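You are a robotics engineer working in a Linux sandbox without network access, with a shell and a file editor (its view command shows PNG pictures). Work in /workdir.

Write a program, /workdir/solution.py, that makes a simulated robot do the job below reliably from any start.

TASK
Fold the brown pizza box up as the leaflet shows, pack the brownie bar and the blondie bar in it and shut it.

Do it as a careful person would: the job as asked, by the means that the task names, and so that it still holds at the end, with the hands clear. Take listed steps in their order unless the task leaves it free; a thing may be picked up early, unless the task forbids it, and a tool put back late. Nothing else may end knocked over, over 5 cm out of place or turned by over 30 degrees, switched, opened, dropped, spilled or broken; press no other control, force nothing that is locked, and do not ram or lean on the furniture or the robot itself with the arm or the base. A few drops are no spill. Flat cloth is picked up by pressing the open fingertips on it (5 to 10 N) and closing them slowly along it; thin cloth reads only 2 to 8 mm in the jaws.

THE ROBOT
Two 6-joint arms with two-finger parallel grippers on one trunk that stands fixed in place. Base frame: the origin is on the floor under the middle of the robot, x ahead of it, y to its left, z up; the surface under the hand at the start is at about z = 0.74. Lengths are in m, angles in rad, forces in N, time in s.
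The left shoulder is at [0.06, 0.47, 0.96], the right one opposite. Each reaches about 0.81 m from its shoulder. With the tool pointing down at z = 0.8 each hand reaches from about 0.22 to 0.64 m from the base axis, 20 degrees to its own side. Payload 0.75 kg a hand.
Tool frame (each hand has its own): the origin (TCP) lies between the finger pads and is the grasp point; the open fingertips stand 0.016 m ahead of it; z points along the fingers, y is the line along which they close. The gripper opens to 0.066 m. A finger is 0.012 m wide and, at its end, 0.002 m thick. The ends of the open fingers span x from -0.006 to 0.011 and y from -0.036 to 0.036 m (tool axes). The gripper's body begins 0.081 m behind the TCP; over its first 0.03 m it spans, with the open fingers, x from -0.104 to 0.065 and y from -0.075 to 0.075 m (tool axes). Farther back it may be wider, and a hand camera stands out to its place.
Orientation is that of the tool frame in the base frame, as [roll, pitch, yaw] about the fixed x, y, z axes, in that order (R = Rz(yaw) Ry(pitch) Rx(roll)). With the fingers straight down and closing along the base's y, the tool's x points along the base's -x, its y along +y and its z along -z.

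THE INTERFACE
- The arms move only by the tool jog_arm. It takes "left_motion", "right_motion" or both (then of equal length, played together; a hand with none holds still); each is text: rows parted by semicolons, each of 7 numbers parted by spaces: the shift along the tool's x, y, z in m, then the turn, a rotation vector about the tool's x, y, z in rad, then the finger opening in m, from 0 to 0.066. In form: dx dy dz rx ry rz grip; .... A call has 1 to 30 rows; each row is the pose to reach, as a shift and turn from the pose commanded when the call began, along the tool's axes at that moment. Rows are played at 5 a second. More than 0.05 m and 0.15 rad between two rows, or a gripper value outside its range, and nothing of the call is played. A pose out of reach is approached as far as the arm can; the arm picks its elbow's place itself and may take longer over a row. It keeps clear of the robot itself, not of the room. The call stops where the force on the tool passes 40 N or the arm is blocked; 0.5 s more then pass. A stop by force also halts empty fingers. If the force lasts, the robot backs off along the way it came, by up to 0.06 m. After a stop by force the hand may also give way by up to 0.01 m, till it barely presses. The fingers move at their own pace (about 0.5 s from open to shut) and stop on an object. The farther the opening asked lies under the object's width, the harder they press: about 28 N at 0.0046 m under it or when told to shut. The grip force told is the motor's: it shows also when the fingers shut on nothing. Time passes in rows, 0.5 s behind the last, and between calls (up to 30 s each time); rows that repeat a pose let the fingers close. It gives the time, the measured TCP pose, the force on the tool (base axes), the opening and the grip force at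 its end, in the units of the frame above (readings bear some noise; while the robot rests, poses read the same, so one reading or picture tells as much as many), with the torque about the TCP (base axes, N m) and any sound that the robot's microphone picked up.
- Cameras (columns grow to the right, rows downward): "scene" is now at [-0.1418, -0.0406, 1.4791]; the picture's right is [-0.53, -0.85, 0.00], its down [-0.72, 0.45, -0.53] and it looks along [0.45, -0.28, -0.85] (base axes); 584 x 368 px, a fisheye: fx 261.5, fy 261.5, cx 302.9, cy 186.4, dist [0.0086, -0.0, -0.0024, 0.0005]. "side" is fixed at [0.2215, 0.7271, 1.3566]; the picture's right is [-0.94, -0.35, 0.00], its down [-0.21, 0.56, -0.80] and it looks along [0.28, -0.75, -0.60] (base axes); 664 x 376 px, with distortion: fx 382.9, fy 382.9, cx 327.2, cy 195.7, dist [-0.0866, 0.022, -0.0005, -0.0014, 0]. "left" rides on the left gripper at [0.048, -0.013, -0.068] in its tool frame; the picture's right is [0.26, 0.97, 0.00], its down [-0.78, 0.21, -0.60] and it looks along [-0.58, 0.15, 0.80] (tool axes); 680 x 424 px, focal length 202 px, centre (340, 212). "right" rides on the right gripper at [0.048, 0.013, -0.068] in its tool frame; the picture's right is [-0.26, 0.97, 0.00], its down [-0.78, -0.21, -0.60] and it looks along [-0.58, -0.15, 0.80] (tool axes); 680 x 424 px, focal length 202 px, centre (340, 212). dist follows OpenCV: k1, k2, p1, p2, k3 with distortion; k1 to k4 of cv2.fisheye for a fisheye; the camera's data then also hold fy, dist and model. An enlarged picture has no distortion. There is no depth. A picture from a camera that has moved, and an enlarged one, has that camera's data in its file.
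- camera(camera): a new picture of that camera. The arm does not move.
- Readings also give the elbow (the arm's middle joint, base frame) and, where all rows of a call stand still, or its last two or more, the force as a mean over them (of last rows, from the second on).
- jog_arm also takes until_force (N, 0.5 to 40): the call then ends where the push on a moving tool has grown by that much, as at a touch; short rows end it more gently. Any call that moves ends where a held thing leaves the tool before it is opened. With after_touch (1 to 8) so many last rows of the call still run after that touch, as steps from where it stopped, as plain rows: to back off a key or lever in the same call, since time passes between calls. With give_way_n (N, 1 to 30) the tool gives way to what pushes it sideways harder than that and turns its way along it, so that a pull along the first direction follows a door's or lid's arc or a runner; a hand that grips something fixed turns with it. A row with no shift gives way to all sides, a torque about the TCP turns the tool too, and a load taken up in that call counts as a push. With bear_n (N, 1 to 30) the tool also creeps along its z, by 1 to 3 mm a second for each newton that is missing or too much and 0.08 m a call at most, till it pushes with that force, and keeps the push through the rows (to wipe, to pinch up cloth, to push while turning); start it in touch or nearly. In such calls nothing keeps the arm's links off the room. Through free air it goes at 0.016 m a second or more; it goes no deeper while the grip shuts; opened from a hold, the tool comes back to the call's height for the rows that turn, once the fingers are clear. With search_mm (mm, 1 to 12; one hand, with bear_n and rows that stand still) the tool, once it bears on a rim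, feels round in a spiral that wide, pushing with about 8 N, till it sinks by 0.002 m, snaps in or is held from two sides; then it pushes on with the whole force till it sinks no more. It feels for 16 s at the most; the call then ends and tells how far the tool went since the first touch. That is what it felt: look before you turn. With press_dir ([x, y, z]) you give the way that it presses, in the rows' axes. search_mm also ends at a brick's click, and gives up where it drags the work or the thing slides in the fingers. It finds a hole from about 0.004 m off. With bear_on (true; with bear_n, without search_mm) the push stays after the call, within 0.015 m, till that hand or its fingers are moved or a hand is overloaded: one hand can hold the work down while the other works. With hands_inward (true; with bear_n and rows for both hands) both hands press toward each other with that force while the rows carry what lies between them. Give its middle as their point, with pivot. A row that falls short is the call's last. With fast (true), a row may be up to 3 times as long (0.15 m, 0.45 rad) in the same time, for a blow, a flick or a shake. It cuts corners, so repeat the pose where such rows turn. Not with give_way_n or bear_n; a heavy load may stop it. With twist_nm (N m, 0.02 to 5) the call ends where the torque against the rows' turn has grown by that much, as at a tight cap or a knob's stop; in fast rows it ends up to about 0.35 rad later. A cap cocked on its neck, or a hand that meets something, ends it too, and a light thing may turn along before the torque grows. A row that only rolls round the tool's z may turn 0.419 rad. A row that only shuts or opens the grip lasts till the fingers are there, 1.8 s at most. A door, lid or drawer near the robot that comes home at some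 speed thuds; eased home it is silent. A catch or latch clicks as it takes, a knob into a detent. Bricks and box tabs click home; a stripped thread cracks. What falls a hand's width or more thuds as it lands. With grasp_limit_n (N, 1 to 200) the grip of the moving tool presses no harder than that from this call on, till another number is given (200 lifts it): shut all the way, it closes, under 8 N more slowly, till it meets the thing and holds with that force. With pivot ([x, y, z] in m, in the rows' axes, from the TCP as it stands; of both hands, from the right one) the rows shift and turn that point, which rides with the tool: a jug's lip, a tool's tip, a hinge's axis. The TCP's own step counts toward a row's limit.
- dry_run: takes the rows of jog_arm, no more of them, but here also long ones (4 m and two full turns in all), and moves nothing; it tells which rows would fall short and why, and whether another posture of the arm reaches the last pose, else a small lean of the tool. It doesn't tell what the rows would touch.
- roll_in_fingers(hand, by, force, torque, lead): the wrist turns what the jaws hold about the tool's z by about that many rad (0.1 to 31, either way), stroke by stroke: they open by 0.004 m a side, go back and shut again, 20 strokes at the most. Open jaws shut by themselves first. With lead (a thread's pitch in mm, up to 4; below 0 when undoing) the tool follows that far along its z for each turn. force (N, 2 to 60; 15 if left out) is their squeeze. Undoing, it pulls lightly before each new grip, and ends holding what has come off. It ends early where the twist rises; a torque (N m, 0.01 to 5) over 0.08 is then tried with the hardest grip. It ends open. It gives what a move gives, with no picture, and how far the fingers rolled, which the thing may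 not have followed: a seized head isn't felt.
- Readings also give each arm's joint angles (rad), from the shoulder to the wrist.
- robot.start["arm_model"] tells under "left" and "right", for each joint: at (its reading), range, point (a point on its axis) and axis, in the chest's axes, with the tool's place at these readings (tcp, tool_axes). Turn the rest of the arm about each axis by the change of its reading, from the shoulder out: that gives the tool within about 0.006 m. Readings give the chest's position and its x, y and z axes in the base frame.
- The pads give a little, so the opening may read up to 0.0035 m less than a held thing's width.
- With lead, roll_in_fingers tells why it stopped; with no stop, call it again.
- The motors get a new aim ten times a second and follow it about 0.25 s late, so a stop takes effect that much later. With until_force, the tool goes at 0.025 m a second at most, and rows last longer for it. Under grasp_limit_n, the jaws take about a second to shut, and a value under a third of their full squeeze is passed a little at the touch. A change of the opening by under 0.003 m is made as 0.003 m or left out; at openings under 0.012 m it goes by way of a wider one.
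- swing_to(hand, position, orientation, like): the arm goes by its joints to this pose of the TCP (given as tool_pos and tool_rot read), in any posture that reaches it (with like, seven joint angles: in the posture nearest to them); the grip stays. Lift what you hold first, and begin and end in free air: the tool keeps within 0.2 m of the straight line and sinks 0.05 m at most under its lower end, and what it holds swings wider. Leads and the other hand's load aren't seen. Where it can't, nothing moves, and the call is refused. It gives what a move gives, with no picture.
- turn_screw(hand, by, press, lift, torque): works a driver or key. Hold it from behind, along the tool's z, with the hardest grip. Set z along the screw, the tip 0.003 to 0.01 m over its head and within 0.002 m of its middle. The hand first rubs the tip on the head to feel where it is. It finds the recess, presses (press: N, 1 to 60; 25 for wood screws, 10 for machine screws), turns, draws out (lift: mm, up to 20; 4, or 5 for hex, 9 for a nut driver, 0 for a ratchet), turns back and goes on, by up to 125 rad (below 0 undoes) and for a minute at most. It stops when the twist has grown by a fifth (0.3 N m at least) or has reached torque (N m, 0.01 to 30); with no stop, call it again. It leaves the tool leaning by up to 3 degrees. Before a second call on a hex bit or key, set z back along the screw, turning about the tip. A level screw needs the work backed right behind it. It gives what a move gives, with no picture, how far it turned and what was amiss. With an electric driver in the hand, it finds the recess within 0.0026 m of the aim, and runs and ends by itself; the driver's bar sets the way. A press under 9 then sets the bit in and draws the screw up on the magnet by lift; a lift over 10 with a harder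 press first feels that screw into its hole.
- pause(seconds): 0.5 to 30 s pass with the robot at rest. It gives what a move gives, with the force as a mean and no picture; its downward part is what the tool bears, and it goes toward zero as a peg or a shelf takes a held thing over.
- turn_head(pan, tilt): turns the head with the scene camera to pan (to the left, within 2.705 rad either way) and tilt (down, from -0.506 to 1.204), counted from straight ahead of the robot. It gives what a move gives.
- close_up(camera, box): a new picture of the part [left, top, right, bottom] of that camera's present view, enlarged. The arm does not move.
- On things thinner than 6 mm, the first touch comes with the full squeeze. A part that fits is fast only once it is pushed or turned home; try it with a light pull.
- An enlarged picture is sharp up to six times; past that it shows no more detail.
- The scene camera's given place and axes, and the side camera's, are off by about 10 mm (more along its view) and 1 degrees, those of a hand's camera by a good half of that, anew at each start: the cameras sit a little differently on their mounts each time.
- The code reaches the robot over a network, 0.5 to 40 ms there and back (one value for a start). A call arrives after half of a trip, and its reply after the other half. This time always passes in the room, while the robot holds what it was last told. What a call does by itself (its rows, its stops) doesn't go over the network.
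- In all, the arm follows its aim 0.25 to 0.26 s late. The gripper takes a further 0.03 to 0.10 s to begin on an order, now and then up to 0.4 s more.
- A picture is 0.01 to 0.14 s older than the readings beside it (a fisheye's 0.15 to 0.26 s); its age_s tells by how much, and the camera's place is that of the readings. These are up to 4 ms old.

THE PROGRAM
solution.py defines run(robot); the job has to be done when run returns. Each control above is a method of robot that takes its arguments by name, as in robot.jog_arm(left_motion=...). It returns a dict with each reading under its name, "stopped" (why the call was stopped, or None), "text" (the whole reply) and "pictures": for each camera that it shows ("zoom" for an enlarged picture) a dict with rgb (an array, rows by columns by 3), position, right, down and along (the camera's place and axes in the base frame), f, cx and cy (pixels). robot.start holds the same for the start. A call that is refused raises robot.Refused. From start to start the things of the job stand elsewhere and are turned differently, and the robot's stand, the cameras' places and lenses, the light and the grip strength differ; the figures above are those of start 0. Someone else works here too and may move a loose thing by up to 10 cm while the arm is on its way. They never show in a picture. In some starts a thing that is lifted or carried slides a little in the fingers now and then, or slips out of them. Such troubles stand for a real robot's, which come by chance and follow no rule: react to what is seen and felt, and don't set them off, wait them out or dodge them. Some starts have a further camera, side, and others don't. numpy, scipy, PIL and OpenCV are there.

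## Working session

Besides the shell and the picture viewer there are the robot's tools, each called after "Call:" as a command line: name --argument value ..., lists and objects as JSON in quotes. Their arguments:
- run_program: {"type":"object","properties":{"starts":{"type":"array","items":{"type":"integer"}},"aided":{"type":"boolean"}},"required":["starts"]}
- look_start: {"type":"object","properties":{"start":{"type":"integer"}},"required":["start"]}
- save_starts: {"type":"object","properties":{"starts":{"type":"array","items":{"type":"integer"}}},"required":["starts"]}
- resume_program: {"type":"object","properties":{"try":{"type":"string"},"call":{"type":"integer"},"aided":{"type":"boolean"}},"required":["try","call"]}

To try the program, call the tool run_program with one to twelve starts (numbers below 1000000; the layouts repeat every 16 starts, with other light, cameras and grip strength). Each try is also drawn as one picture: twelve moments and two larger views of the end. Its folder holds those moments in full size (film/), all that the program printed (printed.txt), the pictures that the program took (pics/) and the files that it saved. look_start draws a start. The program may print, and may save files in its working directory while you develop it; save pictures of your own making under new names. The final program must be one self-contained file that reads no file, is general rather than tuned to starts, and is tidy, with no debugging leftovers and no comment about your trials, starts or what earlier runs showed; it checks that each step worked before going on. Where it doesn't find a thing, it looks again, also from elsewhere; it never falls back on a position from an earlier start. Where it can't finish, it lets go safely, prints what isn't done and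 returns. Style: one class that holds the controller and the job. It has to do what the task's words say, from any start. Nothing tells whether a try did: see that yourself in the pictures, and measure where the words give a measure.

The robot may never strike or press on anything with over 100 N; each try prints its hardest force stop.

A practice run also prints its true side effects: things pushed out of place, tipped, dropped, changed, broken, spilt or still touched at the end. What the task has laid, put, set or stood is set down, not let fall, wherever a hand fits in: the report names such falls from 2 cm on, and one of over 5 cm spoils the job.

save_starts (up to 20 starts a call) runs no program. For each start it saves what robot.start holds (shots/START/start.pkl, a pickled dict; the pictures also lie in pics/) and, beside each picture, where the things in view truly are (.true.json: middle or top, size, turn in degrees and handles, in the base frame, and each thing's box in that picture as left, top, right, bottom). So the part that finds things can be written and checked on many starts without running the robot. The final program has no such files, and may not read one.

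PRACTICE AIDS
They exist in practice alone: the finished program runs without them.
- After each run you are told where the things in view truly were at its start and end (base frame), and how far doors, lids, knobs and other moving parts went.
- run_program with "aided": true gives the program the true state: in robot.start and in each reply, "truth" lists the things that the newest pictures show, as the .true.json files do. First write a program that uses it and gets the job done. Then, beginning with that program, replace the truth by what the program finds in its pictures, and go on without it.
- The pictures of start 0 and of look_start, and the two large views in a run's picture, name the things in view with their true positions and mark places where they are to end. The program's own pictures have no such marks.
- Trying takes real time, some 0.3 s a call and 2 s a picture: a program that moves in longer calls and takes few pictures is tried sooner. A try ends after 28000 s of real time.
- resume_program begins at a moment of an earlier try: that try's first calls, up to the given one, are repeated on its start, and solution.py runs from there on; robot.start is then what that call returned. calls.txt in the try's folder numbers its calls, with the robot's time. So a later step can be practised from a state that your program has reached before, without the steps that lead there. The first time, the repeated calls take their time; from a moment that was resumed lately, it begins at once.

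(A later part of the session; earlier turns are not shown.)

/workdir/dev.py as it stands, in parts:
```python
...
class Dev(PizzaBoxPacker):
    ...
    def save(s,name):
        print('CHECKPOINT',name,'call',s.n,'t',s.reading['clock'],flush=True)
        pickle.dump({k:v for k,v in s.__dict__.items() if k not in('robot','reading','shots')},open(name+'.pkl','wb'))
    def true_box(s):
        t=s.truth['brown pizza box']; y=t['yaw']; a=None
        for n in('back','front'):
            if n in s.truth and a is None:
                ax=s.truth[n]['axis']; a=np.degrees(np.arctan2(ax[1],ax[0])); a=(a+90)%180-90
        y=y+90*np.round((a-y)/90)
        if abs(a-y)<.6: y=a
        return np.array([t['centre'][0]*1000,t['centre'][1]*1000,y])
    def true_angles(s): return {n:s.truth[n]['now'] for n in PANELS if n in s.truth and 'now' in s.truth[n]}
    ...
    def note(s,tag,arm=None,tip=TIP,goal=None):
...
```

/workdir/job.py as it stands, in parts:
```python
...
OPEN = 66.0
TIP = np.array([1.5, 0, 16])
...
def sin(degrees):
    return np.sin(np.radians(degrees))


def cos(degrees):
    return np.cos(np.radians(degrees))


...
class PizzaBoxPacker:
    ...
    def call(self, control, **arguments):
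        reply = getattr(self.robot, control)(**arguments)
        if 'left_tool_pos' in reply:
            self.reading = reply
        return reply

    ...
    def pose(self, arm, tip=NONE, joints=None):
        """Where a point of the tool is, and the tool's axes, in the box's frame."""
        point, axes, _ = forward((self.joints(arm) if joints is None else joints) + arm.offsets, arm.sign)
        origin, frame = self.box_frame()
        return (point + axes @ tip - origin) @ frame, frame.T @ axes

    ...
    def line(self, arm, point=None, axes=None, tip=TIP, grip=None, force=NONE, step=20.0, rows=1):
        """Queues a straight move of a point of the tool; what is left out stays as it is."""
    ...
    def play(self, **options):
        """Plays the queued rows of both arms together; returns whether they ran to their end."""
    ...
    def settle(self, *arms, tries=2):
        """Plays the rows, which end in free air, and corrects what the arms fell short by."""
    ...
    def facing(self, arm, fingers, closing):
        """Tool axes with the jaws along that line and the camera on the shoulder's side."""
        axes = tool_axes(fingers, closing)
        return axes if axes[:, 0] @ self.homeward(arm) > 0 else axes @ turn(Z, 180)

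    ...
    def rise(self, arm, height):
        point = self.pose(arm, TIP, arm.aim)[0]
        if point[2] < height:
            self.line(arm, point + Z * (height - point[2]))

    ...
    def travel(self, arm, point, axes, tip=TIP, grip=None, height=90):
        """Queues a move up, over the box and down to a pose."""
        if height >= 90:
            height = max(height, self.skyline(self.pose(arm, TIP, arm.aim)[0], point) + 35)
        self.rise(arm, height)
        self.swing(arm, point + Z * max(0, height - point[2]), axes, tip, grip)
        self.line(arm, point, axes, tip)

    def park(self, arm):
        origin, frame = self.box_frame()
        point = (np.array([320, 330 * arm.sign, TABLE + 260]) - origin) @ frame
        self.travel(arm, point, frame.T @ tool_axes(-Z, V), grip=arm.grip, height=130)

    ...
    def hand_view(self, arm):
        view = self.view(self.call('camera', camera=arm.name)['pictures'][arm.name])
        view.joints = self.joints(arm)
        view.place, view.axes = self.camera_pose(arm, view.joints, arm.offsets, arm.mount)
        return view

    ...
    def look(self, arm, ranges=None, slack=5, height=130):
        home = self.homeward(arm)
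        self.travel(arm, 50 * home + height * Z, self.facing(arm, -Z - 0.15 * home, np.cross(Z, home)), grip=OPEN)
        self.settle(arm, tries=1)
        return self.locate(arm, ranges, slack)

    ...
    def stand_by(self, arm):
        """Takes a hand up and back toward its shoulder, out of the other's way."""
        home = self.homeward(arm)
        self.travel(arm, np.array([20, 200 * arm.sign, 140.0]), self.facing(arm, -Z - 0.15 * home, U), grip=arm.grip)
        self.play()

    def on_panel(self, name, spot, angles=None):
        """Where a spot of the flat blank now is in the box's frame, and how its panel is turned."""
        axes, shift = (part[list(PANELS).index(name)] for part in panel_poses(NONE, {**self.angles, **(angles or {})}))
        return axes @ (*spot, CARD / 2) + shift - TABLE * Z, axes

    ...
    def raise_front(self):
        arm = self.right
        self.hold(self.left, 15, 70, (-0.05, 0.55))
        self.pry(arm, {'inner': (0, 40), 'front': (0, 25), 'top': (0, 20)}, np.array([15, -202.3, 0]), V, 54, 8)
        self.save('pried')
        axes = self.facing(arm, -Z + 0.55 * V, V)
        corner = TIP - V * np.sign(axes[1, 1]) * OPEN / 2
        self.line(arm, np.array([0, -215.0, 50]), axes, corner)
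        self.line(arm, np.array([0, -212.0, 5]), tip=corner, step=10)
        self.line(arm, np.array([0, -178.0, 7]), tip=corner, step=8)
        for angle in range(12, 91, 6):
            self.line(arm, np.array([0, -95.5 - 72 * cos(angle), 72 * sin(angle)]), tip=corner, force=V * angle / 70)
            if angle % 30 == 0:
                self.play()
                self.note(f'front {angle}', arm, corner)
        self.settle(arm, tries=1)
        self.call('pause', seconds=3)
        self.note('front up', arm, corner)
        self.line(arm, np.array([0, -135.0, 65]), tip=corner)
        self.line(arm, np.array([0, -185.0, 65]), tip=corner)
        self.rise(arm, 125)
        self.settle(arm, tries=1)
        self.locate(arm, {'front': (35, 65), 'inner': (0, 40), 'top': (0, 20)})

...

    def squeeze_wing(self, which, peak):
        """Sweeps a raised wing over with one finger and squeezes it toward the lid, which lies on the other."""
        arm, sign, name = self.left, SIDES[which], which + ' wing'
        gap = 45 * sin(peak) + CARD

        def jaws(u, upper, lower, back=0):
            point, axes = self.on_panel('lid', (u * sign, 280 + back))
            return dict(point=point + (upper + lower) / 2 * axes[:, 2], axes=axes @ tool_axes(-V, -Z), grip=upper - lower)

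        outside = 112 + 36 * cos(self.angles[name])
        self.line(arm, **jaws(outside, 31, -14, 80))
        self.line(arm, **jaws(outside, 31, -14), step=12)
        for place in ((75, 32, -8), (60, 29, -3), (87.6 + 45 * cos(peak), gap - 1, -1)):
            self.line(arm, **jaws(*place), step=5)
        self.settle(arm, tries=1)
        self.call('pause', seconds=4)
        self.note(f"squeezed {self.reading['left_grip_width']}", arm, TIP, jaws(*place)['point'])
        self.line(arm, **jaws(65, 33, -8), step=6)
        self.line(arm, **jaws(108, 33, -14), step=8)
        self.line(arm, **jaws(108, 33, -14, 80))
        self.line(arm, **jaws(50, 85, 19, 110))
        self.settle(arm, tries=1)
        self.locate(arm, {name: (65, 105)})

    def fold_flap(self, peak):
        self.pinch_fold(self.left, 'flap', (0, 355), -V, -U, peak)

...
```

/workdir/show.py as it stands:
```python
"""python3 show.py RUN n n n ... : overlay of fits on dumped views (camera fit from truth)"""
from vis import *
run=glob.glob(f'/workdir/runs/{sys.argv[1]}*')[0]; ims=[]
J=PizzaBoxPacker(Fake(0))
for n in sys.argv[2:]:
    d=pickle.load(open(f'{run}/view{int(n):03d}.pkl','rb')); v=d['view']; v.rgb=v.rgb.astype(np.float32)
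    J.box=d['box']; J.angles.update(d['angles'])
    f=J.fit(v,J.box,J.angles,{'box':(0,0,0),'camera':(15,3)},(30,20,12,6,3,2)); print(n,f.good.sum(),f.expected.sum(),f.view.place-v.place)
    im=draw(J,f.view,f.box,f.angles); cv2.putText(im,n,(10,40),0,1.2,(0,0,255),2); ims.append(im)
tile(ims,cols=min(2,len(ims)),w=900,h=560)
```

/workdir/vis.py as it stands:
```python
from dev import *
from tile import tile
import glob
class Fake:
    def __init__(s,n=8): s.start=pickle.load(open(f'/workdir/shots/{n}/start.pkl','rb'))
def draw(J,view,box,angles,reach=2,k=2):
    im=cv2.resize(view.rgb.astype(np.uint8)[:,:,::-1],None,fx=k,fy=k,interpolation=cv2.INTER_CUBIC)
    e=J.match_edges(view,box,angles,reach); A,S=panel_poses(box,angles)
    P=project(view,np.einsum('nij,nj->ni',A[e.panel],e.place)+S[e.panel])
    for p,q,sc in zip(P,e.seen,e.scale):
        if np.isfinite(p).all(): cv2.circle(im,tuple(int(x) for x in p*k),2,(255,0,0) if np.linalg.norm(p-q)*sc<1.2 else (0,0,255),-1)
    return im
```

```bash
cd /workdir
python3 - <<'E'
s=open('/workdir/job.py').read()
a=s.index('    def squeeze_wing('); b=s.index('    def fold_flap(')
s=s[:a]+s[b:]
s+='''
    # -------------------------------------------------------------- shutting

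    def behind_lid(self, along, back, lid):
        point, axes = self.on_panel('lid', (0, 146.7 + along), {'back': back, 'lid': lid})
        return point - 3 * axes[:, 2]

    def swing_lid(self):
        """Pushes the lid over from behind until its wings are in, while the right hand stops the box."""
        arm, stop = self.left, self.right
        fold = self.behind_lid(182, self.angles['back'], self.angles['lid'])
        self.travel(arm, fold + 40 * V + 30 * Z, self.facing(arm, -V * sin(55) - Z * cos(55), U), grip=0)
        self.line(arm, fold + 14 * V - 30 * Z)
        self.travel(stop, np.array([0, -125.0, 60]), self.facing(stop, V * sin(52) - Z * cos(52), U), grip=OPEN)
        self.settle(arm, stop, tries=1)
        self.line(stop, np.array([0, -110.0, 26]))
        self.line(stop, np.array([0, -98.0, 26]), step=4)
        self.line(arm, fold - 12 * V - 24 * Z)
        for i, state in enumerate(((168, 40, 10), (168, 50, 12), (165, 60, 16), (160, 70, 22), (100, 76, 24), (52, 83, 26),
                                   (54, 90, 30), (56, 91, 36), (58, 91, 42), (61, 91, 49), (66, 91, 58))):
            self.line(arm, self.behind_lid(*state), step=10)
            if i > 4:
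                self.play()
                self.note(f'{state}', arm, TIP, self.behind_lid(*state))
        self.angles.update(back=90, lid=58)

    def tuck_flap(self):
        """Bends the flap in with the right hand while the left brings the lid down."""
        arm, tuck = self.left, self.right

        def flap(lid, angle):
            point, axes = self.on_panel('flap', (0, 353), {'lid': lid, 'flap': angle})
            return point - 3 * axes[:, 2]

        self.line(tuck, np.array([0, -135.0, 45]))
        self.line(tuck, np.array([0, -135.0, 125]))
        self.line(arm, self.behind_lid(110, 90, 60), step=10)
        self.settle(arm, tuck, tries=1)
        self.note('ready', arm, TIP, self.behind_lid(110, 90, 60))
        self.hand_view(tuck)
        self.line(tuck, flap(60, 55))
        self.play()
        for lid, angle in ((60, 70), (61, 85), (63, 104), (68, 104), (73, 104), (78, 104)):
            self.line(tuck, flap(lid, angle), rows=3)
            self.line(arm, self.behind_lid(110, 90, lid), rows=3)
            self.play()
            self.note(f'{lid} {angle}', tuck, TIP, flap(lid, angle))
        self.line(tuck, flap(78, 104) - 45 * V + 8 * Z, step=6)
        self.play()
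        self.note('released')
        self.hand_view(tuck)
        self.stand_by(tuck)
        for along, lid in ((112, 82), (114, 86), (116, 89), (118, 91)):
            self.line(arm, self.behind_lid(along, 90, lid), step=4)
            self.play()
            self.note(f'{lid}', arm, TIP, self.behind_lid(along, 90, lid))
        self.call('pause', seconds=4)
        self.rise(arm, 120)
        self.play()
        self.note('off')
        self.call('pause', seconds=15)
        self.note('later')
'''
open('/workdir/job.py','w').write(s)
E
cat > solution.py <<'E'
import sys; sys.path.insert(0,'/workdir')
from dev import *
def run(robot):
    J=Dev(robot,'040_start4/packed')
    J.swing_lid(); J.save('swung')
    if not J.mock and J.true_angles()['lid']<45: return
    J.tuck_flap(); J.save('shut')
    print(J.true_angles())
E
python3 mock.py 4
```

```text
WARN box left lid 6 21
WARN box left lid 1 22
WARN box left lid 3 23
WARN box left lid 1 24
WARN box left lid 2 26
time 59 calls 27
```

Call:
resume_program --try "040_start4" --call 264 --aided true

```text
start 4: the program ran to its end; ended at 692 s after 27 calls; force stops 0; side effects: none; picture: runs/041_start4/film.png
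truly, at the start (base frame, m): brown pizza box middle [0.343, -0.025, 0.741], turned -17.0 degrees; brownie bar middle [0.293, -0.313, 0.75], turned 20.0 degrees; brown pizza box inside top [0.343, -0.024, 0.742], turned -17.0 degrees; blondie bar middle [0.483, -0.318, 0.75], turned -19.0 degrees; brown pizza box left side middle [0.231, 0.009, 0.741], turned to 0.0 degrees (shut 90.0, open 0.0); brown pizza box front wall middle [0.308, -0.14, 0.741], turned to -0.0 degrees (shut 90.0, open 0.0); brown pizza box left front ear middle [0.196, -0.107, 0.741], turned to -0.0 degrees (shut 90.0, open 0.0); brown pizza box wall top middle [0.3, -0.168, 0.741], turned to -0.0 degrees (shut 90.0, open 0.0); brown pizza box back wall middle [0.378, 0.091, 0.741], turned to -0.0 degrees (shut 90.0, open 0.0); brown pizza box left back ear middle [0.266, 0.124, 0.741], turned to 0.0 degrees (shut 90.0, open 0.0); brown pizza box inner wall middle [0.291, -0.194, 0.741], turned to -0.0 degrees (shut 90.0, open 0.0); brown pizza box right side middle [0.455, -0.059, 0.741], turned to 0.0 degrees (shut 90.0, open 0.0); brown pizza box right front ear middle [0.419, -0.175, 0.741], turned to -0.0 degrees (shut 90.0, open 0.0); brown pizza box right back ear middle [0.489, 0.056, 0.741], turned to 0.0 degrees (shut 90.0, open 0.0); brown pizza box lid middle [0.412, 0.203, 0.741], turned to 0.0 degrees (shut 90.0, open 0.0); brown pizza box left lid wing middle [0.309, 0.238, 0.741], turned to 0.0 degrees (shut 90.0, open 0.0)
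truly, at the end (base frame, m): brown pizza box middle [0.384, -0.051, 0.741], turned -2.0 degrees; brownie bar middle [0.388, -0.008, 0.752], turned -1.0 degrees; brown pizza box inside top [0.384, -0.05, 0.742], turned -2.0 degrees; blondie bar middle [0.387, -0.083, 0.752], turned -2.0 degrees; brown pizza box lid middle [0.385, -0.029, 0.842], turned to 63.0 degrees (shut 90.0, open 0.0); brown pizza box lid flap middle [0.381, -0.122, 0.904], turned to -6.9 degrees (shut 90.0, open 0.0); brown pizza box left lid wing middle [0.297, -0.04, 0.826], turned to 90.8 degrees (shut 90.0, open 0.0); brown pizza box right lid wing middle [0.471, -0.046, 0.826], turned to 90.8 degrees (shut 90.0, open 0.0); brown pizza box wall top middle [0.38, -0.144, 0.793], turned to 88.7 degrees (shut 90.0, open 0.0); brown pizza box back wall middle [0.387, 0.046, 0.767], turned to 84.5 degrees (shut 90.0, open 0.0); brown pizza box front wall middle [0.38, -0.146, 0.767], turned to 89.5 degrees (shut 90.0, open 0.0); brown pizza box inner wall middle [0.38, -0.141, 0.768], turned to 90.5 degrees (shut 90.0, open 0.0); brown pizza box left back ear middle [0.324, 0.043, 0.767], turned to 89.4 degrees (shut 90.0, open 0.0); brown pizza box left side middle [0.293, -0.048, 0.767], turned to 90.1 degrees (shut 90.0, open 0.0); brown pizza box right back ear middle [0.45, 0.039, 0.767], turned to 89.3 degrees (shut 90.0, open 0.0); brown pizza box right side middle [0.475, -0.055, 0.767], turned to 89.6 degrees (shut 90.0, open 0.0)
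truly, parts that move: brown pizza box left side turns from 90 (shut) to 0 (open) degrees: 0 at the start, 0 to 90.3 on the way, 90.1 at the end; brown pizza box front wall turns from 90 (shut) to 0 (open) degrees: -0 at the start, -0 to 89.5 on the way, 89.5 at the end; brown pizza box left front ear turns from 90 (shut) to 0 (open) degrees: -0 at the start, -0 to -0 on the way, -0 at the end; brown pizza box wall top turns from 90 (shut) to 0 (open) degrees: -0 at the start, -0 to 89 on the way, 88.7 at the end; brown pizza box back wall turns from 90 (shut) to 0 (open) degrees: -0 at the start, -0 to 90.5 on the way, 84.5 at the end; brown pizza box left back ear turns from 90 (shut) to 0 (open) degrees: 0 at the start, 0 to 90 on the way, 89.4 at the end; brown pizza box inner wall turns from 90 (shut) to 0 (open) degrees: -0 at the start, -0 to 90.5 on the way, 90.5 at the end; brown pizza box right side turns from 90 (shut) to 0 (open) degrees: 0 at the start, 0 to 89.8 on the way, 89.6 at the end
(52, 83, 26) err [0.6 1.5 3.4] front=90 top=89 inner=90 back=87 lid=17 flap=64 FS=90 FFE=90 FBE=90 FW=91 NS=90 NFE=90 NBE=90 NW=91
(54, 90, 30) err [1.7 2.4 3.3] back=90 lid=27
(56, 91, 36) err [2.2 3.7 2.9] lid=33
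(58, 91, 42) err [2.8 3.6 2.5] lid=40
(61, 91, 49) err [2.8 3.8 3.6] lid=47
(66, 91, 58) err [2.5 2.1 4. ] lid=58
CHECKPOINT swung call 272 t 649.5
ready err [0.6 1.4 3. ] lid=45 BOX [ -7.8 -34.5   0.2]
60 70 err [ 2.8 -3.  -5. ] lid=42 flap=84 BOX [ -3.8 -38.5   0.2]
61 85 err [ 3.1 -2.8 -4.7] flap=92
63 104 err [ 3.1 -3.6 -6.1] lid=45 flap=104
68 104 err [ 3.1 -5.4 -7.4] lid=50 flap=107
73 104 err [ 2.1 -5.4 -8.3] lid=58 flap=117
78 104 err [ 1.  -3.6 -6.1] back=89 lid=69 flap=132
released back=90 flap=82
82 err [ 1.5 -0.7  2.1] back=89 lid=81 flap=-7 BOX [ -1.8 -45.5  -0.9]
86 err [-0.1 -1.7  2.2] back=90 lid=86
89 err [ 0.4 -2.9  5.1] lid=89
91 err [ 2.1 -4.5  9.4] 
off back=84 lid=63
later 
CHECKPOINT shut call 291 t 691.6
{'front': 89.5, 'top': 88.7, 'inner': 90.5, 'back': 84.5, 'lid': 63.0, 'flap': -6.9, 'far side': 89.6, 'far front ear': 89.6, 'far back ear': 89.3, 'far wing': 90.8, 'near side': 90.1, 'near front ear': 89.6, 'near back ear': 89.4, 'near wing': 90.8}
```

```bash
cd /workdir; ls runs/041_start4/*.pkl; python3 show.py 041 274 283
```

```text
runs/041_start4/shut.pkl
runs/041_start4/swung.pkl
runs/041_start4/view274.pkl
runs/041_start4/view283.pkl
274 85 141 [-14.6  -5.5  -9.5]
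283 52 78 [-5.5 -1.4 -6.8]
```

View /workdir/tmp/a.png

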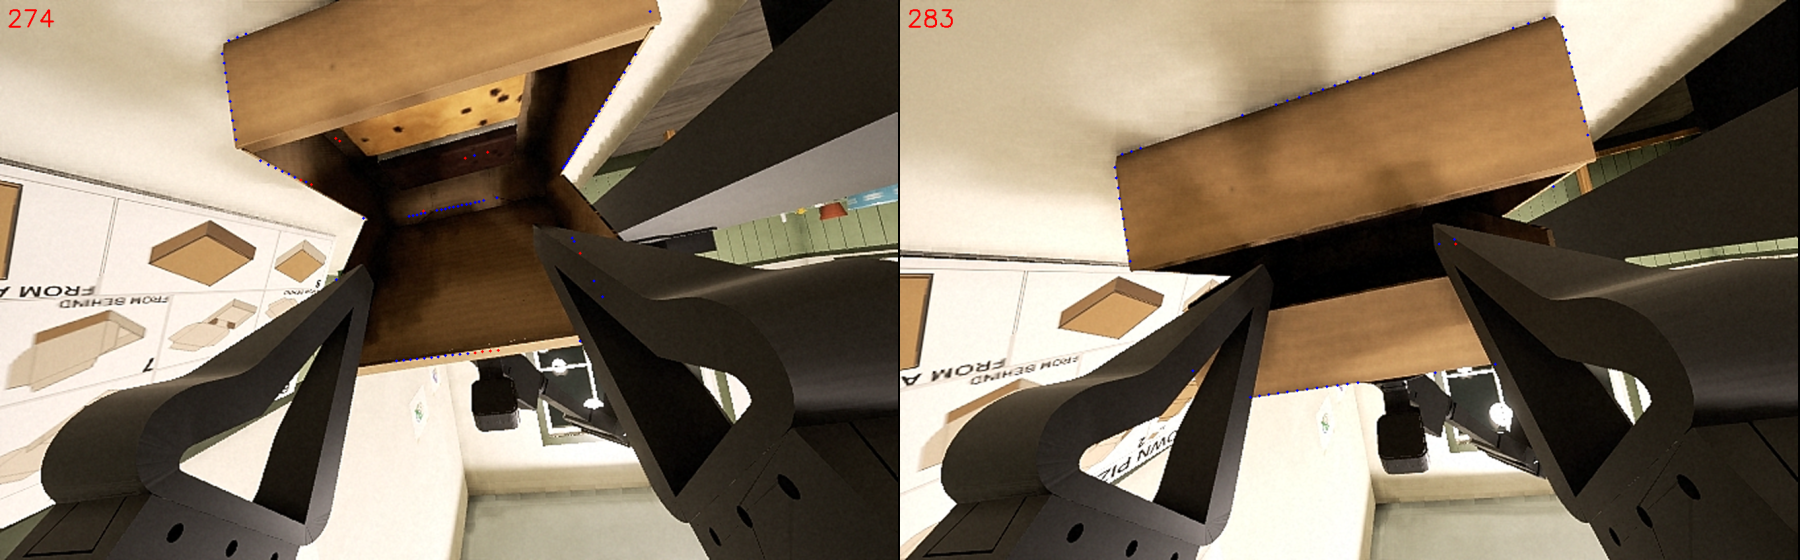

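```bash
cd /workdir
python3 - <<'E'
s=open('/workdir/job.py').read()
a=s.index('        for i, state in enumerate(((168')
s=s[:a]+'''        for state in ((168, 40, 10), (168, 50, 12), (165, 60, 16), (160, 70, 22), (100, 76, 24), (52, 83, 26),
                      (54, 90, 30), (56, 91, 36), (60, 91, 45)):
            self.line(arm, self.behind_lid(*state), step=10)
        self.line(arm, rows=2)
        self.play()
        self.note('wings', arm, TIP, self.behind_lid(*state))
        for state in ((72, 91, 51), (90, 91, 57), (112, 90, 63)):
            self.line(arm, self.behind_lid(*state), step=6)
        self.play()
        self.note('swung', arm, TIP, self.behind_lid(*state))
        self.angles.update(back=90, lid=63)

    def tuck_flap(self):
        """Bends the flap in with the right hand while the left brings the lid down."""
        arm, tuck = self.left, self.right

        def flap(lid, angle):
            point, axes = self.on_panel('flap', (0, 350), {'lid': lid, 'flap': angle})
            return point - 3 * axes[:, 2]

        self.line(tuck, np.array([0, -135.0, 45]))
        self.line(tuck, np.array([0, -135.0, 125]))
        self.settle(tuck, tries=1)
        self.note('ready', arm, TIP, self.behind_lid(112, 90, 63))
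        self.line(tuck, flap(63, 50))
        self.play()
        for lid, angle in ((63, 70), (64, 90), (66, 108), (71, 108), (76, 107), (81, 104)):
            self.line(tuck, flap(lid, angle), rows=3)
            self.line(arm, self.behind_lid(112, 90, lid), rows=3)
            self.play()
            self.note(f'{lid} {angle}', tuck, TIP, flap(lid, angle))
        self.line(tuck, flap(81, 104) - 45 * V + 10 * Z, step=6)
        self.play()
        self.note('released')
        self.stand_by(tuck)
        self.rise(arm, 140)
        self.play()
        self.note('off')
        self.angles.update(lid=80, flap=95)
        self.look(tuck, {'lid': (50, 90), 'back': (80, 90)}, height=170)
        self.stand_by(tuck)

    def press_lid(self):
        arm = self.left
        spot = np.array([0, -62.0, 53])
        self.travel(arm, spot + 50 * Z, self.facing(arm, np.array([0.15, -0.45, -1]), U), grip=0)
        self.settle(arm, tries=1)
        self.line(arm, spot, step=5)
        self.settle(arm, tries=2)
        self.note('pressed', arm, TIP, spot)
        self.call('pause', seconds=4)
        self.rise(arm, 120)
        self.play()
        self.note('off')
        self.angles.update(lid=90, flap=90)
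        self.look(arm, {'lid': (50, 90), 'back': (80, 90)}, height=170)
        self.call('pause', seconds=15)
        self.note('later')
'''
open('/workdir/job.py','w').write(s)
E
cat > solution.py <<'E'
import sys; sys.path.insert(0,'/workdir')
from dev import *
def run(robot):
    J=Dev(robot,'040_start4/packed')
    J.swing_lid(); J.save('swung')
    J.tuck_flap(); J.save('tucked')
    J.press_lid(); J.save('shut')
    print(J.true_angles())
E
python3 mock.py 4
```

```text
WARN box left lid 8 12
WARN hands 2 16
WARN hands 3 18
WARN hands 2 19
WARN box left lid 8 20
WARN hands 5 20
WARN box left lid 8 21
WARN hands 22 21
WARN hands 3 23
WARN hands 6 24
time 71 calls 26
```

```bash
cd /workdir; python3 - <<'E'
s=open('/workdir/job.py').read()
s=s.replace('''        self.stand_by(tuck)
        self.rise(arm, 140)
        self.play()
        self.note('off')
        self.angles.update(lid=80, flap=95)
        self.look(tuck, {'lid': (50, 90), 'back': (80, 90)}, height=170)
        self.stand_by(tuck)
''','''        self.line(arm, np.array([0, 30.0, 140]), step=10)
        self.angles.update(lid=80, flap=95)
        self.park(arm)
        self.play()
        self.note('off')
        self.look(tuck, {'lid': (50, 90), 'back': (80, 90)}, height=170)
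''').replace('''        arm = self.left
        spot = np.array([0, -62.0, 53])
        self.travel(arm, spot + 50 * Z, self.facing(arm, np.array([0.15, -0.45, -1]), U), grip=0)''','''        arm = self.right
        spot = np.array([0, -62.0, 53])
        self.travel(arm, spot + 50 * Z, self.facing(arm, -Z, U), grip=OPEN)''')
open('/workdir/job.py','w').write(s)
E
python3 mock.py 4
```

```text
WARN box left lid 8 12
time 72 calls 25
```

Call:
resume_program --try "040_start4" --call 264 --aided true

```text
start 4: the program ran to its end; ended at 706 s after 25 calls; force stops 0; side effects: none; picture: runs/042_start4/film.png
truly, at the start (base frame, m): brown pizza box middle [0.343, -0.025, 0.741], turned -17.0 degrees; brownie bar middle [0.293, -0.313, 0.75], turned 20.0 degrees; brown pizza box inside top [0.343, -0.024, 0.742], turned -17.0 degrees; blondie bar middle [0.483, -0.318, 0.75], turned -19.0 degrees; brown pizza box left side middle [0.231, 0.009, 0.741], turned to 0.0 degrees (shut 90.0, open 0.0); brown pizza box front wall middle [0.308, -0.14, 0.741], turned to -0.0 degrees (shut 90.0, open 0.0); brown pizza box left front ear middle [0.196, -0.107, 0.741], turned to -0.0 degrees (shut 90.0, open 0.0); brown pizza box wall top middle [0.3, -0.168, 0.741], turned to -0.0 degrees (shut 90.0, open 0.0); brown pizza box back wall middle [0.378, 0.091, 0.741], turned to -0.0 degrees (shut 90.0, open 0.0); brown pizza box left back ear middle [0.266, 0.124, 0.741], turned to 0.0 degrees (shut 90.0, open 0.0); brown pizza box inner wall middle [0.291, -0.194, 0.741], turned to -0.0 degrees (shut 90.0, open 0.0); brown pizza box right side middle [0.455, -0.059, 0.741], turned to 0.0 degrees (shut 90.0, open 0.0); brown pizza box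 right front ear middle [0.419, -0.175, 0.741], turned to -0.0 degrees (shut 90.0, open 0.0); brown pizza box right back ear middle [0.489, 0.056, 0.741], turned to 0.0 degrees (shut 90.0, open 0.0); brown pizza box lid middle [0.412, 0.203, 0.741], turned to 0.0 degrees (shut 90.0, open 0.0); brown pizza box left lid wing middle [0.309, 0.238, 0.741], turned to 0.0 degrees (shut 90.0, open 0.0)
truly, at the end (base frame, m): brown pizza box middle [0.399, 0.014, 0.741], turned 0.0 degrees; brownie bar middle [0.402, 0.057, 0.752], turned 0.0 degrees; brown pizza box inside top [0.399, 0.015, 0.742], turned 0.0 degrees; blondie bar middle [0.403, -0.018, 0.752], turned 0.0 degrees; brown pizza box lid flap middle [0.4, 0.098, 0.967], turned to 64.7 degrees (shut 90.0, open 0.0); brown pizza box wall top middle [0.399, -0.079, 0.793], turned to 88.4 degrees (shut 90.0, open 0.0); brown pizza box left lid wing middle [0.313, 0.11, 0.871], turned to 90.7 degrees (shut 90.0, open 0.0); brown pizza box inner wall middle [0.399, -0.076, 0.768], turned to 90.8 degrees (shut 90.0, open 0.0); brown pizza box front wall middle [0.399, -0.081, 0.767], turned to 89.5 degrees (shut 90.0, open 0.0); brown pizza box left side middle [0.308, 0.014, 0.767], turned to 90.1 degrees (shut 90.0, open 0.0); brown pizza box lid middle [0.4, 0.131, 0.87], turned to 49.6 degrees (shut 90.0, open 0.0); brown pizza box right front ear middle [0.461, -0.079, 0.767], turned to 89.6 degrees (shut 90.0, open 0.0); brown pizza box right lid wing middle [0.487, 0.109, 0.871], turned to 90.8 degrees (shut 90.0, open 0.0); brown pizza box right side middle [0.49, 0.013, 0.767], turned to 89.6 degrees (shut 90.0, open 0.0); brown pizza box left back ear middle [0.337, 0.107, 0.767], turned to 87.7 degrees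 (shut 90.0, open 0.0); brown pizza box back wall middle [0.4, 0.126, 0.76], turned to 48.0 degrees (shut 90.0, open 0.0)
truly, parts that move: brown pizza box left side turns from 90 (shut) to 0 (open) degrees: 0 at the start, 0 to 90.1 on the way, 90.1 at the end; brown pizza box front wall turns from 90 (shut) to 0 (open) degrees: -0 at the start, -0 to 90.5 on the way, 89.5 at the end; brown pizza box left front ear turns from 90 (shut) to 0 (open) degrees: -0 at the start, -0 to 90 on the way, 89.6 at the end; brown pizza box wall top turns from 90 (shut) to 0 (open) degrees: -0 at the start, -0 to 88.8 on the way, 88.4 at the end; brown pizza box back wall turns from 90 (shut) to 0 (open) degrees: -0 at the start, -0 to 90.5 on the way, 48 at the end; brown pizza box left back ear turns from 90 (shut) to 0 (open) degrees: 0 at the start, 0 to 90 on the way, 87.7 at the end; brown pizza box inner wall turns from 90 (shut) to 0 (open) degrees: -0 at the start, -0 to 90.8 on the way, 90.8 at the end; brown pizza box right side turns from 90 (shut) to 0 (open) degrees: 0 at the start, 0 to 89.7 on the way, 89.6 at the end
wings err [2.4 2.3 1.2] front=90 top=89 inner=90 back=90 lid=46 flap=64 FS=90 FFE=90 FBE=90 FW=91 NS=90 NFE=90 NBE=90 NW=91
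swung err [-0.4  0.9  0.4] lid=64
CHECKPOINT swung call 268 t 649.5
ready err [-0.3  0.3  0.5] 
63 70 err [ 1.4 -0.5 -3.2] flap=66
64 90 err [ 1.5 -1.  -3.1] back=88 lid=69 flap=74
66 108 err [ 1.2 -1.7 -4.1] back=86 lid=73 flap=79 BOX [-5.8  5.5 -0.4]
71 108 err [ 0.4 -1.9 -3.5] lid=77 flap=76
76 107 err [-0.7 -1.7 -3.7] lid=82 flap=74
81 104 err [-0.3 -1.4 -2.6] lid=87 flap=63 BOX [-4.8  8.5 -0.4]
released flap=61
off back=83 lid=58
  fit#281 74/113  dbox [ 4.2 11.9  0.5] true-fit [9.  7.6 0.3] front:92/90 inner:86/91 back:98/75 lid:55/51 flap:102/75 FBE:87/90 NBE:86/89 NW:88/91
CHECKPOINT tucked call 281 t 673.9
pressed err [-1.5  1.  -1.8] back=48 lid=50 flap=65 FBE=87 NBE=88 BOX [9.  6.8 0.8]
off 
  fit#288 73/98  dbox [10.8  2.1  0.3] true-fit [-1.8  4.7  0.6] inner:86/91 back:85/48 lid:82/50 flap:90/65 FS:87/90 FFE:89/90 NW:88/91
later  BOX [-2.   4.8  0.6]
CHECKPOINT shut call 289 t 706.1
{'front': 89.5, 'top': 88.4, 'inner': 90.8, 'back': 48.0, 'lid': 49.6, 'flap': 64.7, 'far side': 89.6, 'far front ear': 89.6, 'far back ear': 87.3, 'far wing': 90.8, 'near side': 90.1, 'near front ear': 89.6, 'near back ear': 87.7, 'near wing': 90.7}
```

```bash
cd /workdir
python3 - <<'E'
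s=open('/workdir/job.py').read()
a=s.index('        for state in ((72, 91, 51)'); b=s.index('    def press_lid')
s=s[:a]+'''        for state in ((64, 91, 51), (68, 91, 57), (72, 90, 64)):
            self.line(arm, self.behind_lid(*state), step=6)
        self.play()
        self.note('swung', arm, TIP, self.behind_lid(*state))
        self.angles.update(back=90, lid=64)

    def tuck_flap(self):
        """The right hand takes the lid over by its flap, bends that in and brings it down behind the
        front wall, while the left backs the box."""
        stop, arm = self.left, self.right

        def flap(lid, angle):
            point, axes = self.on_panel('flap', (0, 352), {'lid': lid, 'flap': angle})
            return point - 1.5 * axes[:, 2]

        self.line(arm, np.array([0, -135.0, 45]))
        self.line(arm, np.array([0, -135.0, 130]))
        self.line(arm, flap(64, 25))
        self.settle(arm, tries=1)
        self.line(arm, flap(64, 55), step=5)
        self.line(arm, flap(66, 68), step=4)
        self.play()
        self.note('landed', arm, TIP, flap(66, 68))
        self.line(stop, np.array([0, 50.0, 105]), step=10)
        self.line(stop, np.array([0, 125.0, 70]))
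        self.line(stop, np.array([0, 115.0, 38]))
        self.settle(stop, tries=1)
        self.note('off')
        self.line(stop, np.array([0, 96.5, 38]), force=-1.5 * V, step=4)
        self.play()
        self.note('backed', stop)
        for lid, angle in ((66, 85), (66, 100), (67, 116), (72, 118), (77, 117), (81.5, 113)):
            self.line(arm, flap(lid, angle), force=2 * V, rows=3)
            self.play()
            self.note(f'{lid} {angle}', arm, TIP, flap(lid, angle))
        self.line(arm, flap(82, 90), rows=4)
        self.line(arm, flap(82, 90) - 15 * V, step=5)
        self.line(arm, np.array([0, -150.0, 80]))
        self.line(stop, rows=8)
        self.line(stop, np.array([0, 130.0, 50]), step=6)
        self.play()
        self.note('released')
        self.line(arm, np.array([0, -170.0, 190]))
        self.angles.update(lid=80, flap=95)
        self.park(stop)
        self.play()
        self.note('off')
        self.look(arm, {'lid': (50, 90), 'back': (80, 90)}, height=190)

'''+s[b:]
open('/workdir/job.py','w').write(s)
E
python3 mock.py 4
```

```text
time 75 calls 26
```

Call:
resume_program --try "040_start4" --call 264 --aided true

```text
start 4: the program ran to its end; ended at 708 s after 26 calls; force stops 0; side effects: none; picture: runs/043_start4/film.png
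truly, at the start (base frame, m): brown pizza box middle [0.343, -0.025, 0.741], turned -17.0 degrees; brownie bar middle [0.293, -0.313, 0.75], turned 20.0 degrees; brown pizza box inside top [0.343, -0.024, 0.742], turned -17.0 degrees; blondie bar middle [0.483, -0.318, 0.75], turned -19.0 degrees; brown pizza box left side middle [0.231, 0.009, 0.741], turned to 0.0 degrees (shut 90.0, open 0.0); brown pizza box front wall middle [0.308, -0.14, 0.741], turned to -0.0 degrees (shut 90.0, open 0.0); brown pizza box left front ear middle [0.196, -0.107, 0.741], turned to -0.0 degrees (shut 90.0, open 0.0); brown pizza box wall top middle [0.3, -0.168, 0.741], turned to -0.0 degrees (shut 90.0, open 0.0); brown pizza box back wall middle [0.378, 0.091, 0.741], turned to -0.0 degrees (shut 90.0, open 0.0); brown pizza box left back ear middle [0.266, 0.124, 0.741], turned to 0.0 degrees (shut 90.0, open 0.0); brown pizza box inner wall middle [0.291, -0.194, 0.741], turned to -0.0 degrees (shut 90.0, open 0.0); brown pizza box right side middle [0.455, -0.059, 0.741], turned to 0.0 degrees (shut 90.0, open 0.0); brown pizza box right front ear middle [0.419, -0.175, 0.741], turned to -0.0 degrees (shut 90.0, open 0.0); brown pizza box right back ear middle [0.489, 0.056, 0.741], turned to 0.0 degrees (shut 90.0, open 0.0); brown pizza box lid middle [0.412, 0.203, 0.741], turned to 0.0 degrees (shut 90.0, open 0.0); brown pizza box left lid wing middle [0.309, 0.238, 0.741], turned to 0.0 degrees (shut 90.0, open 0.0)
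truly, at the end (base frame, m): brown pizza box middle [0.378, -0.031, 0.741], turned 1.0 degrees; brownie bar middle [0.38, 0.012, 0.752], turned 1.0 degrees; brown pizza box inside top [0.378, -0.03, 0.742], turned 1.0 degrees; blondie bar middle [0.382, -0.062, 0.752], turned 1.0 degrees; brown pizza box wall top middle [0.379, -0.124, 0.793], turned to 88.7 degrees (shut 90.0, open 0.0); brown pizza box left lid wing middle [0.289, 0.094, 0.875], turned to 90.9 degrees (shut 90.0, open 0.0); brown pizza box lid flap middle [0.376, 0.111, 0.97], turned to 64.7 degrees (shut 90.0, open 0.0); brown pizza box lid middle [0.376, 0.115, 0.868], turned to 36.1 degrees (shut 90.0, open 0.0); brown pizza box left side middle [0.287, -0.032, 0.767], turned to 90.1 degrees (shut 90.0, open 0.0); brown pizza box inner wall middle [0.379, -0.121, 0.768], turned to 90.5 degrees (shut 90.0, open 0.0); brown pizza box front wall middle [0.379, -0.126, 0.767], turned to 89.5 degrees (shut 90.0, open 0.0); brown pizza box right lid wing middle [0.463, 0.096, 0.875], turned to 91.0 degrees (shut 90.0, open 0.0); brown pizza box left back ear middle [0.313, 0.062, 0.767], turned to 87.5 degrees (shut 90.0, open 0.0); brown pizza box right side middle [0.469, -0.03, 0.767], turned to 89.6 degrees (shut 90.0, open 0.0); brown pizza box right front ear middle [0.441, -0.123, 0.767], turned to 89.6 degrees (shut 90.0, open 0.0); brown pizza box back wall middle [0.376, 0.082, 0.759], turned to 44.8 degrees (shut 90.0, open 0.0)
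truly, parts that move: brown pizza box left side turns from 90 (shut) to 0 (open) degrees: 0 at the start, 0 to 90.1 on the way, 90.1 at the end; brown pizza box front wall turns from 90 (shut) to 0 (open) degrees: -0 at the start, -0 to 89.5 on the way, 89.5 at the end; brown pizza box left front ear turns from 90 (shut) to 0 (open) degrees: -0 at the start, -0 to 89.6 on the way, 89.6 at the end; brown pizza box wall top turns from 90 (shut) to 0 (open) degrees: -0 at the start, -0 to 88.8 on the way, 88.7 at the end; brown pizza box back wall turns from 90 (shut) to 0 (open) degrees: -0 at the start, -0 to 90.5 on the way, 44.8 at the end; brown pizza box left back ear turns from 90 (shut) to 0 (open) degrees: 0 at the start, 0 to 90 on the way, 87.5 at the end; brown pizza box inner wall turns from 90 (shut) to 0 (open) degrees: -0 at the start, -0 to 90.5 on the way, 90.5 at the end; brown pizza box right side turns from 90 (shut) to 0 (open) degrees: 0 at the start, 0 to 89.7 on the way, 89.6 at the end
wings err [2.5 2.5 1.6] front=90 top=89 inner=90 back=90 lid=45 flap=64 FS=90 FFE=90 FBE=90 FW=91 NS=90 NFE=90 NBE=90 NW=91
swung err [2.  1.3 1.7] lid=65
CHECKPOINT swung call 268 t 648.5
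landed err [2.1 0.7 2.8] 
off 
backed [ 0.2 97.1 38.2] flap=69 BOX [-5.8  1.5  0.2]
66 85 err [1.1 0.8 1.9] flap=86
66 100 err [-2.2  3.   1.9] lid=44 flap=65
67 116 err [-2.3  3.1  2.5] 
72 118 err [-1.8  2.2  1.2] 
77 117 err [-2.9  2.7  1.5] 
81.5 113 err [-3.5  2.8  2.6]  BOX [-5.8 -0.5  0.4]
released back=45 lid=36 FBE=87 NBE=88 BOX [ -7.8 -25.5   1.9]
off 
  fit#282 121/245 UNSURE dbox [-1.6  5.3  0.9] true-fit [ -6.2 -30.8   1. ] inner:85/90 back:81/45 lid:46/36 flap:95/65 NW:90/91
CHECKPOINT tucked call 282 t 677.3
pressed err [ 0.   0.4 -0.3] 
off 
  fit#289 92/134  dbox [-1.8  7.3  1.5] true-fit [ -6.1 -32.8   0.4] front:93/90 inner:86/90 back:100/45 lid:90/36 flap:90/65
later  BOX [ -5.8 -32.9   0.4]
CHECKPOINT shut call 290 t 708.5
{'front': 89.5, 'top': 88.7, 'inner': 90.5, 'back': 44.8, 'lid': 36.1, 'flap': 64.7, 'far side': 89.6, 'far front ear': 89.6, 'far back ear': 87.1, 'far wing': 91.0, 'near side': 90.1, 'near front ear': 89.6, 'near back ear': 87.5, 'near wing': 90.9}
```

```bash
cd /workdir; cat > solution.py <<'E'
import sys; sys.path.insert(0,'/workdir')
from dev import *
def run(robot):
    J=s=Dev(robot,'043_start4/swung')
    stop, arm = s.left, s.right
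    def flap(lid, angle):
        point, axes = s.on_panel('flap', (0, 352), {'lid': lid, 'flap': angle})
        return point - 1.5 * axes[:, 2]
    def show(tag):
        A=s.true_angles() if s.truth and not s.mock else {}
        if A: print(tag,'tip',s.pose(arm,TIP)[0],[A[k] for k in ('back','lid','flap')],s.true_box()-s.box,s.reading['clock'])
    s.line(arm, np.array([0, -135.0, 45])); s.line(arm, np.array([0, -135.0, 130])); s.line(arm, flap(64, 25))
    s.settle(arm, tries=1)
    s.line(arm, flap(64, 55), step=5); s.line(arm, flap(66, 68), step=4); s.play(); show('landed')
    s.line(stop, np.array([0, 50.0, 105]), step=10); s.line(stop, np.array([0, 125.0, 70])); s.line(stop, np.array([0, 115.0, 38]))
    s.settle(stop, tries=1); show('off')
    s.line(stop, np.array([0, 96.5, 38]), force=-1.5 * V, step=4); s.play(); show('backed')
    for angle in (78,85,88,91,94,97,100,104,110):
        s.line(arm, flap(66, angle), force=2 * V); s.play(); show(angle)
        if angle in (85,94): s.hand_view(arm); s.call('pause',seconds=3); show('paused')
E
python3 mock.py 4
```

```text
time 21 calls 17
```

Call:
resume_program --try "043_start4" --call 268 --aided true

```text
start 4: the program ran to its end; ended at 672 s after 17 calls; force stops 0; side effects: bake box back is still touched; picture: runs/044_start4/film.png
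truly, at the start (base frame, m): brown pizza box middle [0.343, -0.025, 0.741], turned -17.0 degrees; brownie bar middle [0.293, -0.313, 0.75], turned 20.0 degrees; brown pizza box inside top [0.343, -0.024, 0.742], turned -17.0 degrees; blondie bar middle [0.483, -0.318, 0.75], turned -19.0 degrees; brown pizza box left side middle [0.231, 0.009, 0.741], turned to 0.0 degrees (shut 90.0, open 0.0); brown pizza box front wall middle [0.308, -0.14, 0.741], turned to -0.0 degrees (shut 90.0, open 0.0); brown pizza box left front ear middle [0.196, -0.107, 0.741], turned to -0.0 degrees (shut 90.0, open 0.0); brown pizza box wall top middle [0.3, -0.168, 0.741], turned to -0.0 degrees (shut 90.0, open 0.0); brown pizza box back wall middle [0.378, 0.091, 0.741], turned to -0.0 degrees (shut 90.0, open 0.0); brown pizza box left back ear middle [0.266, 0.124, 0.741], turned to 0.0 degrees (shut 90.0, open 0.0); brown pizza box inner wall middle [0.291, -0.194, 0.741], turned to -0.0 degrees (shut 90.0, open 0.0); brown pizza box right side middle [0.455, -0.059, 0.741], turned to 0.0 degrees (shut 90.0, open 0.0); brown pizza box right front ear middle [0.419, -0.175, 0.741], turned to -0.0 degrees (shut 90.0, open 0.0); brown pizza box right back ear middle [0.489, 0.056, 0.741], turned to 0.0 degrees (shut 90.0, open 0.0); brown pizza box lid middle [0.412, 0.203, 0.741], turned to 0.0 degrees (shut 90.0, open 0.0); brown pizza box left lid wing middle [0.309, 0.238, 0.741], turned to 0.0 degrees (shut 90.0, open 0.0)
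truly, at the end (base frame, m): brown pizza box middle [0.38, -0.007, 0.741], turned -2.0 degrees; brownie bar middle [0.384, 0.036, 0.752], turned -1.0 degrees; brown pizza box inside top [0.38, -0.005, 0.742], turned -2.0 degrees; blondie bar middle [0.384, -0.038, 0.752], turned -2.0 degrees; brown pizza box back wall middle [0.383, 0.088, 0.767], turned to 90.4 degrees (shut 90.0, open 0.0); brown pizza box wall top middle [0.378, -0.099, 0.793], turned to 88.7 degrees (shut 90.0, open 0.0); brown pizza box lid flap middle [0.379, -0.061, 0.915], turned to 64.8 degrees (shut 90.0, open 0.0); brown pizza box right back ear middle [0.446, 0.084, 0.767], turned to 90.0 degrees (shut 90.0, open 0.0); brown pizza box left back ear middle [0.32, 0.087, 0.767], turned to 90.0 degrees (shut 90.0, open 0.0); brown pizza box inner wall middle [0.378, -0.096, 0.768], turned to 90.5 degrees (shut 90.0, open 0.0); brown pizza box front wall middle [0.378, -0.101, 0.767], turned to 89.5 degrees (shut 90.0, open 0.0); brown pizza box lid middle [0.381, 0.023, 0.858], turned to 44.3 degrees (shut 90.0, open 0.0); brown pizza box right front ear middle [0.44, -0.101, 0.767], turned to 89.6 degrees (shut 90.0, open 0.0); brown pizza box left lid wing middle [0.294, 0.008, 0.846], turned to 90.9 degrees (shut 90.0, open 0.0); brown pizza box right lid wing middle [0.468, 0.004, 0.846], turned to 91.1 degrees (shut 90.0, open 0.0); brown pizza box right side middle [0.471, -0.009, 0.767], turned to 89.6 degrees (shut 90.0, open 0.0)
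truly, parts that move: brown pizza box left side turns from 90 (shut) to 0 (open) degrees: 0 at the start, 0 to 90.1 on the way, 90.1 at the end; brown pizza box front wall turns from 90 (shut) to 0 (open) degrees: -0 at the start, -0 to 89.5 on the way, 89.5 at the end; brown pizza box left front ear turns from 90 (shut) to 0 (open) degrees: -0 at the start, -0 to 89.6 on the way, 89.6 at the end; brown pizza box wall top turns from 90 (shut) to 0 (open) degrees: -0 at the start, -0 to 88.8 on the way, 88.7 at the end; brown pizza box back wall turns from 90 (shut) to 0 (open) degrees: -0 at the start, -0 to 90.5 on the way, 90.4 at the end; brown pizza box left back ear turns from 90 (shut) to 0 (open) degrees: 0 at the start, 0 to 90 on the way, 90 at the end; brown pizza box inner wall turns from 90 (shut) to 0 (open) degrees: -0 at the start, -0 to 90.5 on the way, 90.5 at the end; brown pizza box right side turns from 90 (shut) to 0 (open) degrees: 0 at the start, 0 to 89.7 on the way, 89.6 at the end
landed tip [  2.1 -89.3 115.1] [90.5, 66.2, 64.7] [-5.8  3.5  0.2] 653.2
off tip [  1.3 -89.3 114.1] [90.4, 66.4, 64.9] [-5.8  3.5  0.2] 655.9
backed tip [  1.2 -89.3 113.9] [90.5, 65.8, 69.9] [-5.8  0.5  0.4] 657.5
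78 tip [  0.7 -85.1 112. ] [90.4, 65.5, 81.7] [-5.8  0.5 -0.4] 658.4
85 tip [  0.8 -83.5 110.5] [90.4, 65.5, 88.2] [-5.8  0.5 -0.4] 659.2
paused tip [  0.7 -82.8 110.6] [90.5, 64.5, 91.5] [-5.8  0.5 -0.4] 662.8
88 tip [ -0.2 -81.8 109.1] [90.5, 58.4, 97.6] [-5.8  0.5 -0.4] 663.5
91 tip [ -1.6 -79.3 108.4] [90.4, 44.3, 65.3] [-5.8 -0.5 -0.4] 664.2
94 tip [ -1.6 -78.9 108.4] [90.4, 44.3, 64.8] [-5.8 -0.5 -0.4] 665.0
paused tip [ -1.4 -77.9 108.4] [90.4, 44.3, 64.8] [-5.8 -0.5 -0.4] 668.5
97 tip [ -1.6 -77.6 107.9] [90.4, 44.3, 64.8] [-5.8 -0.5 -0.4] 669.3
100 tip [ -2.  -76.1 108. ] [90.4, 44.3, 64.8] [-5.8 -1.5 -0.4] 670.0
104 tip [ -1.7 -74.7 107.2] [90.4, 44.3, 64.8] [-5.8 -1.5 -0.4] 670.8
110 tip [ -2.  -72.4 106.8] [90.4, 44.3, 64.8] [-5.8 -1.5 -0.4] 671.5
```

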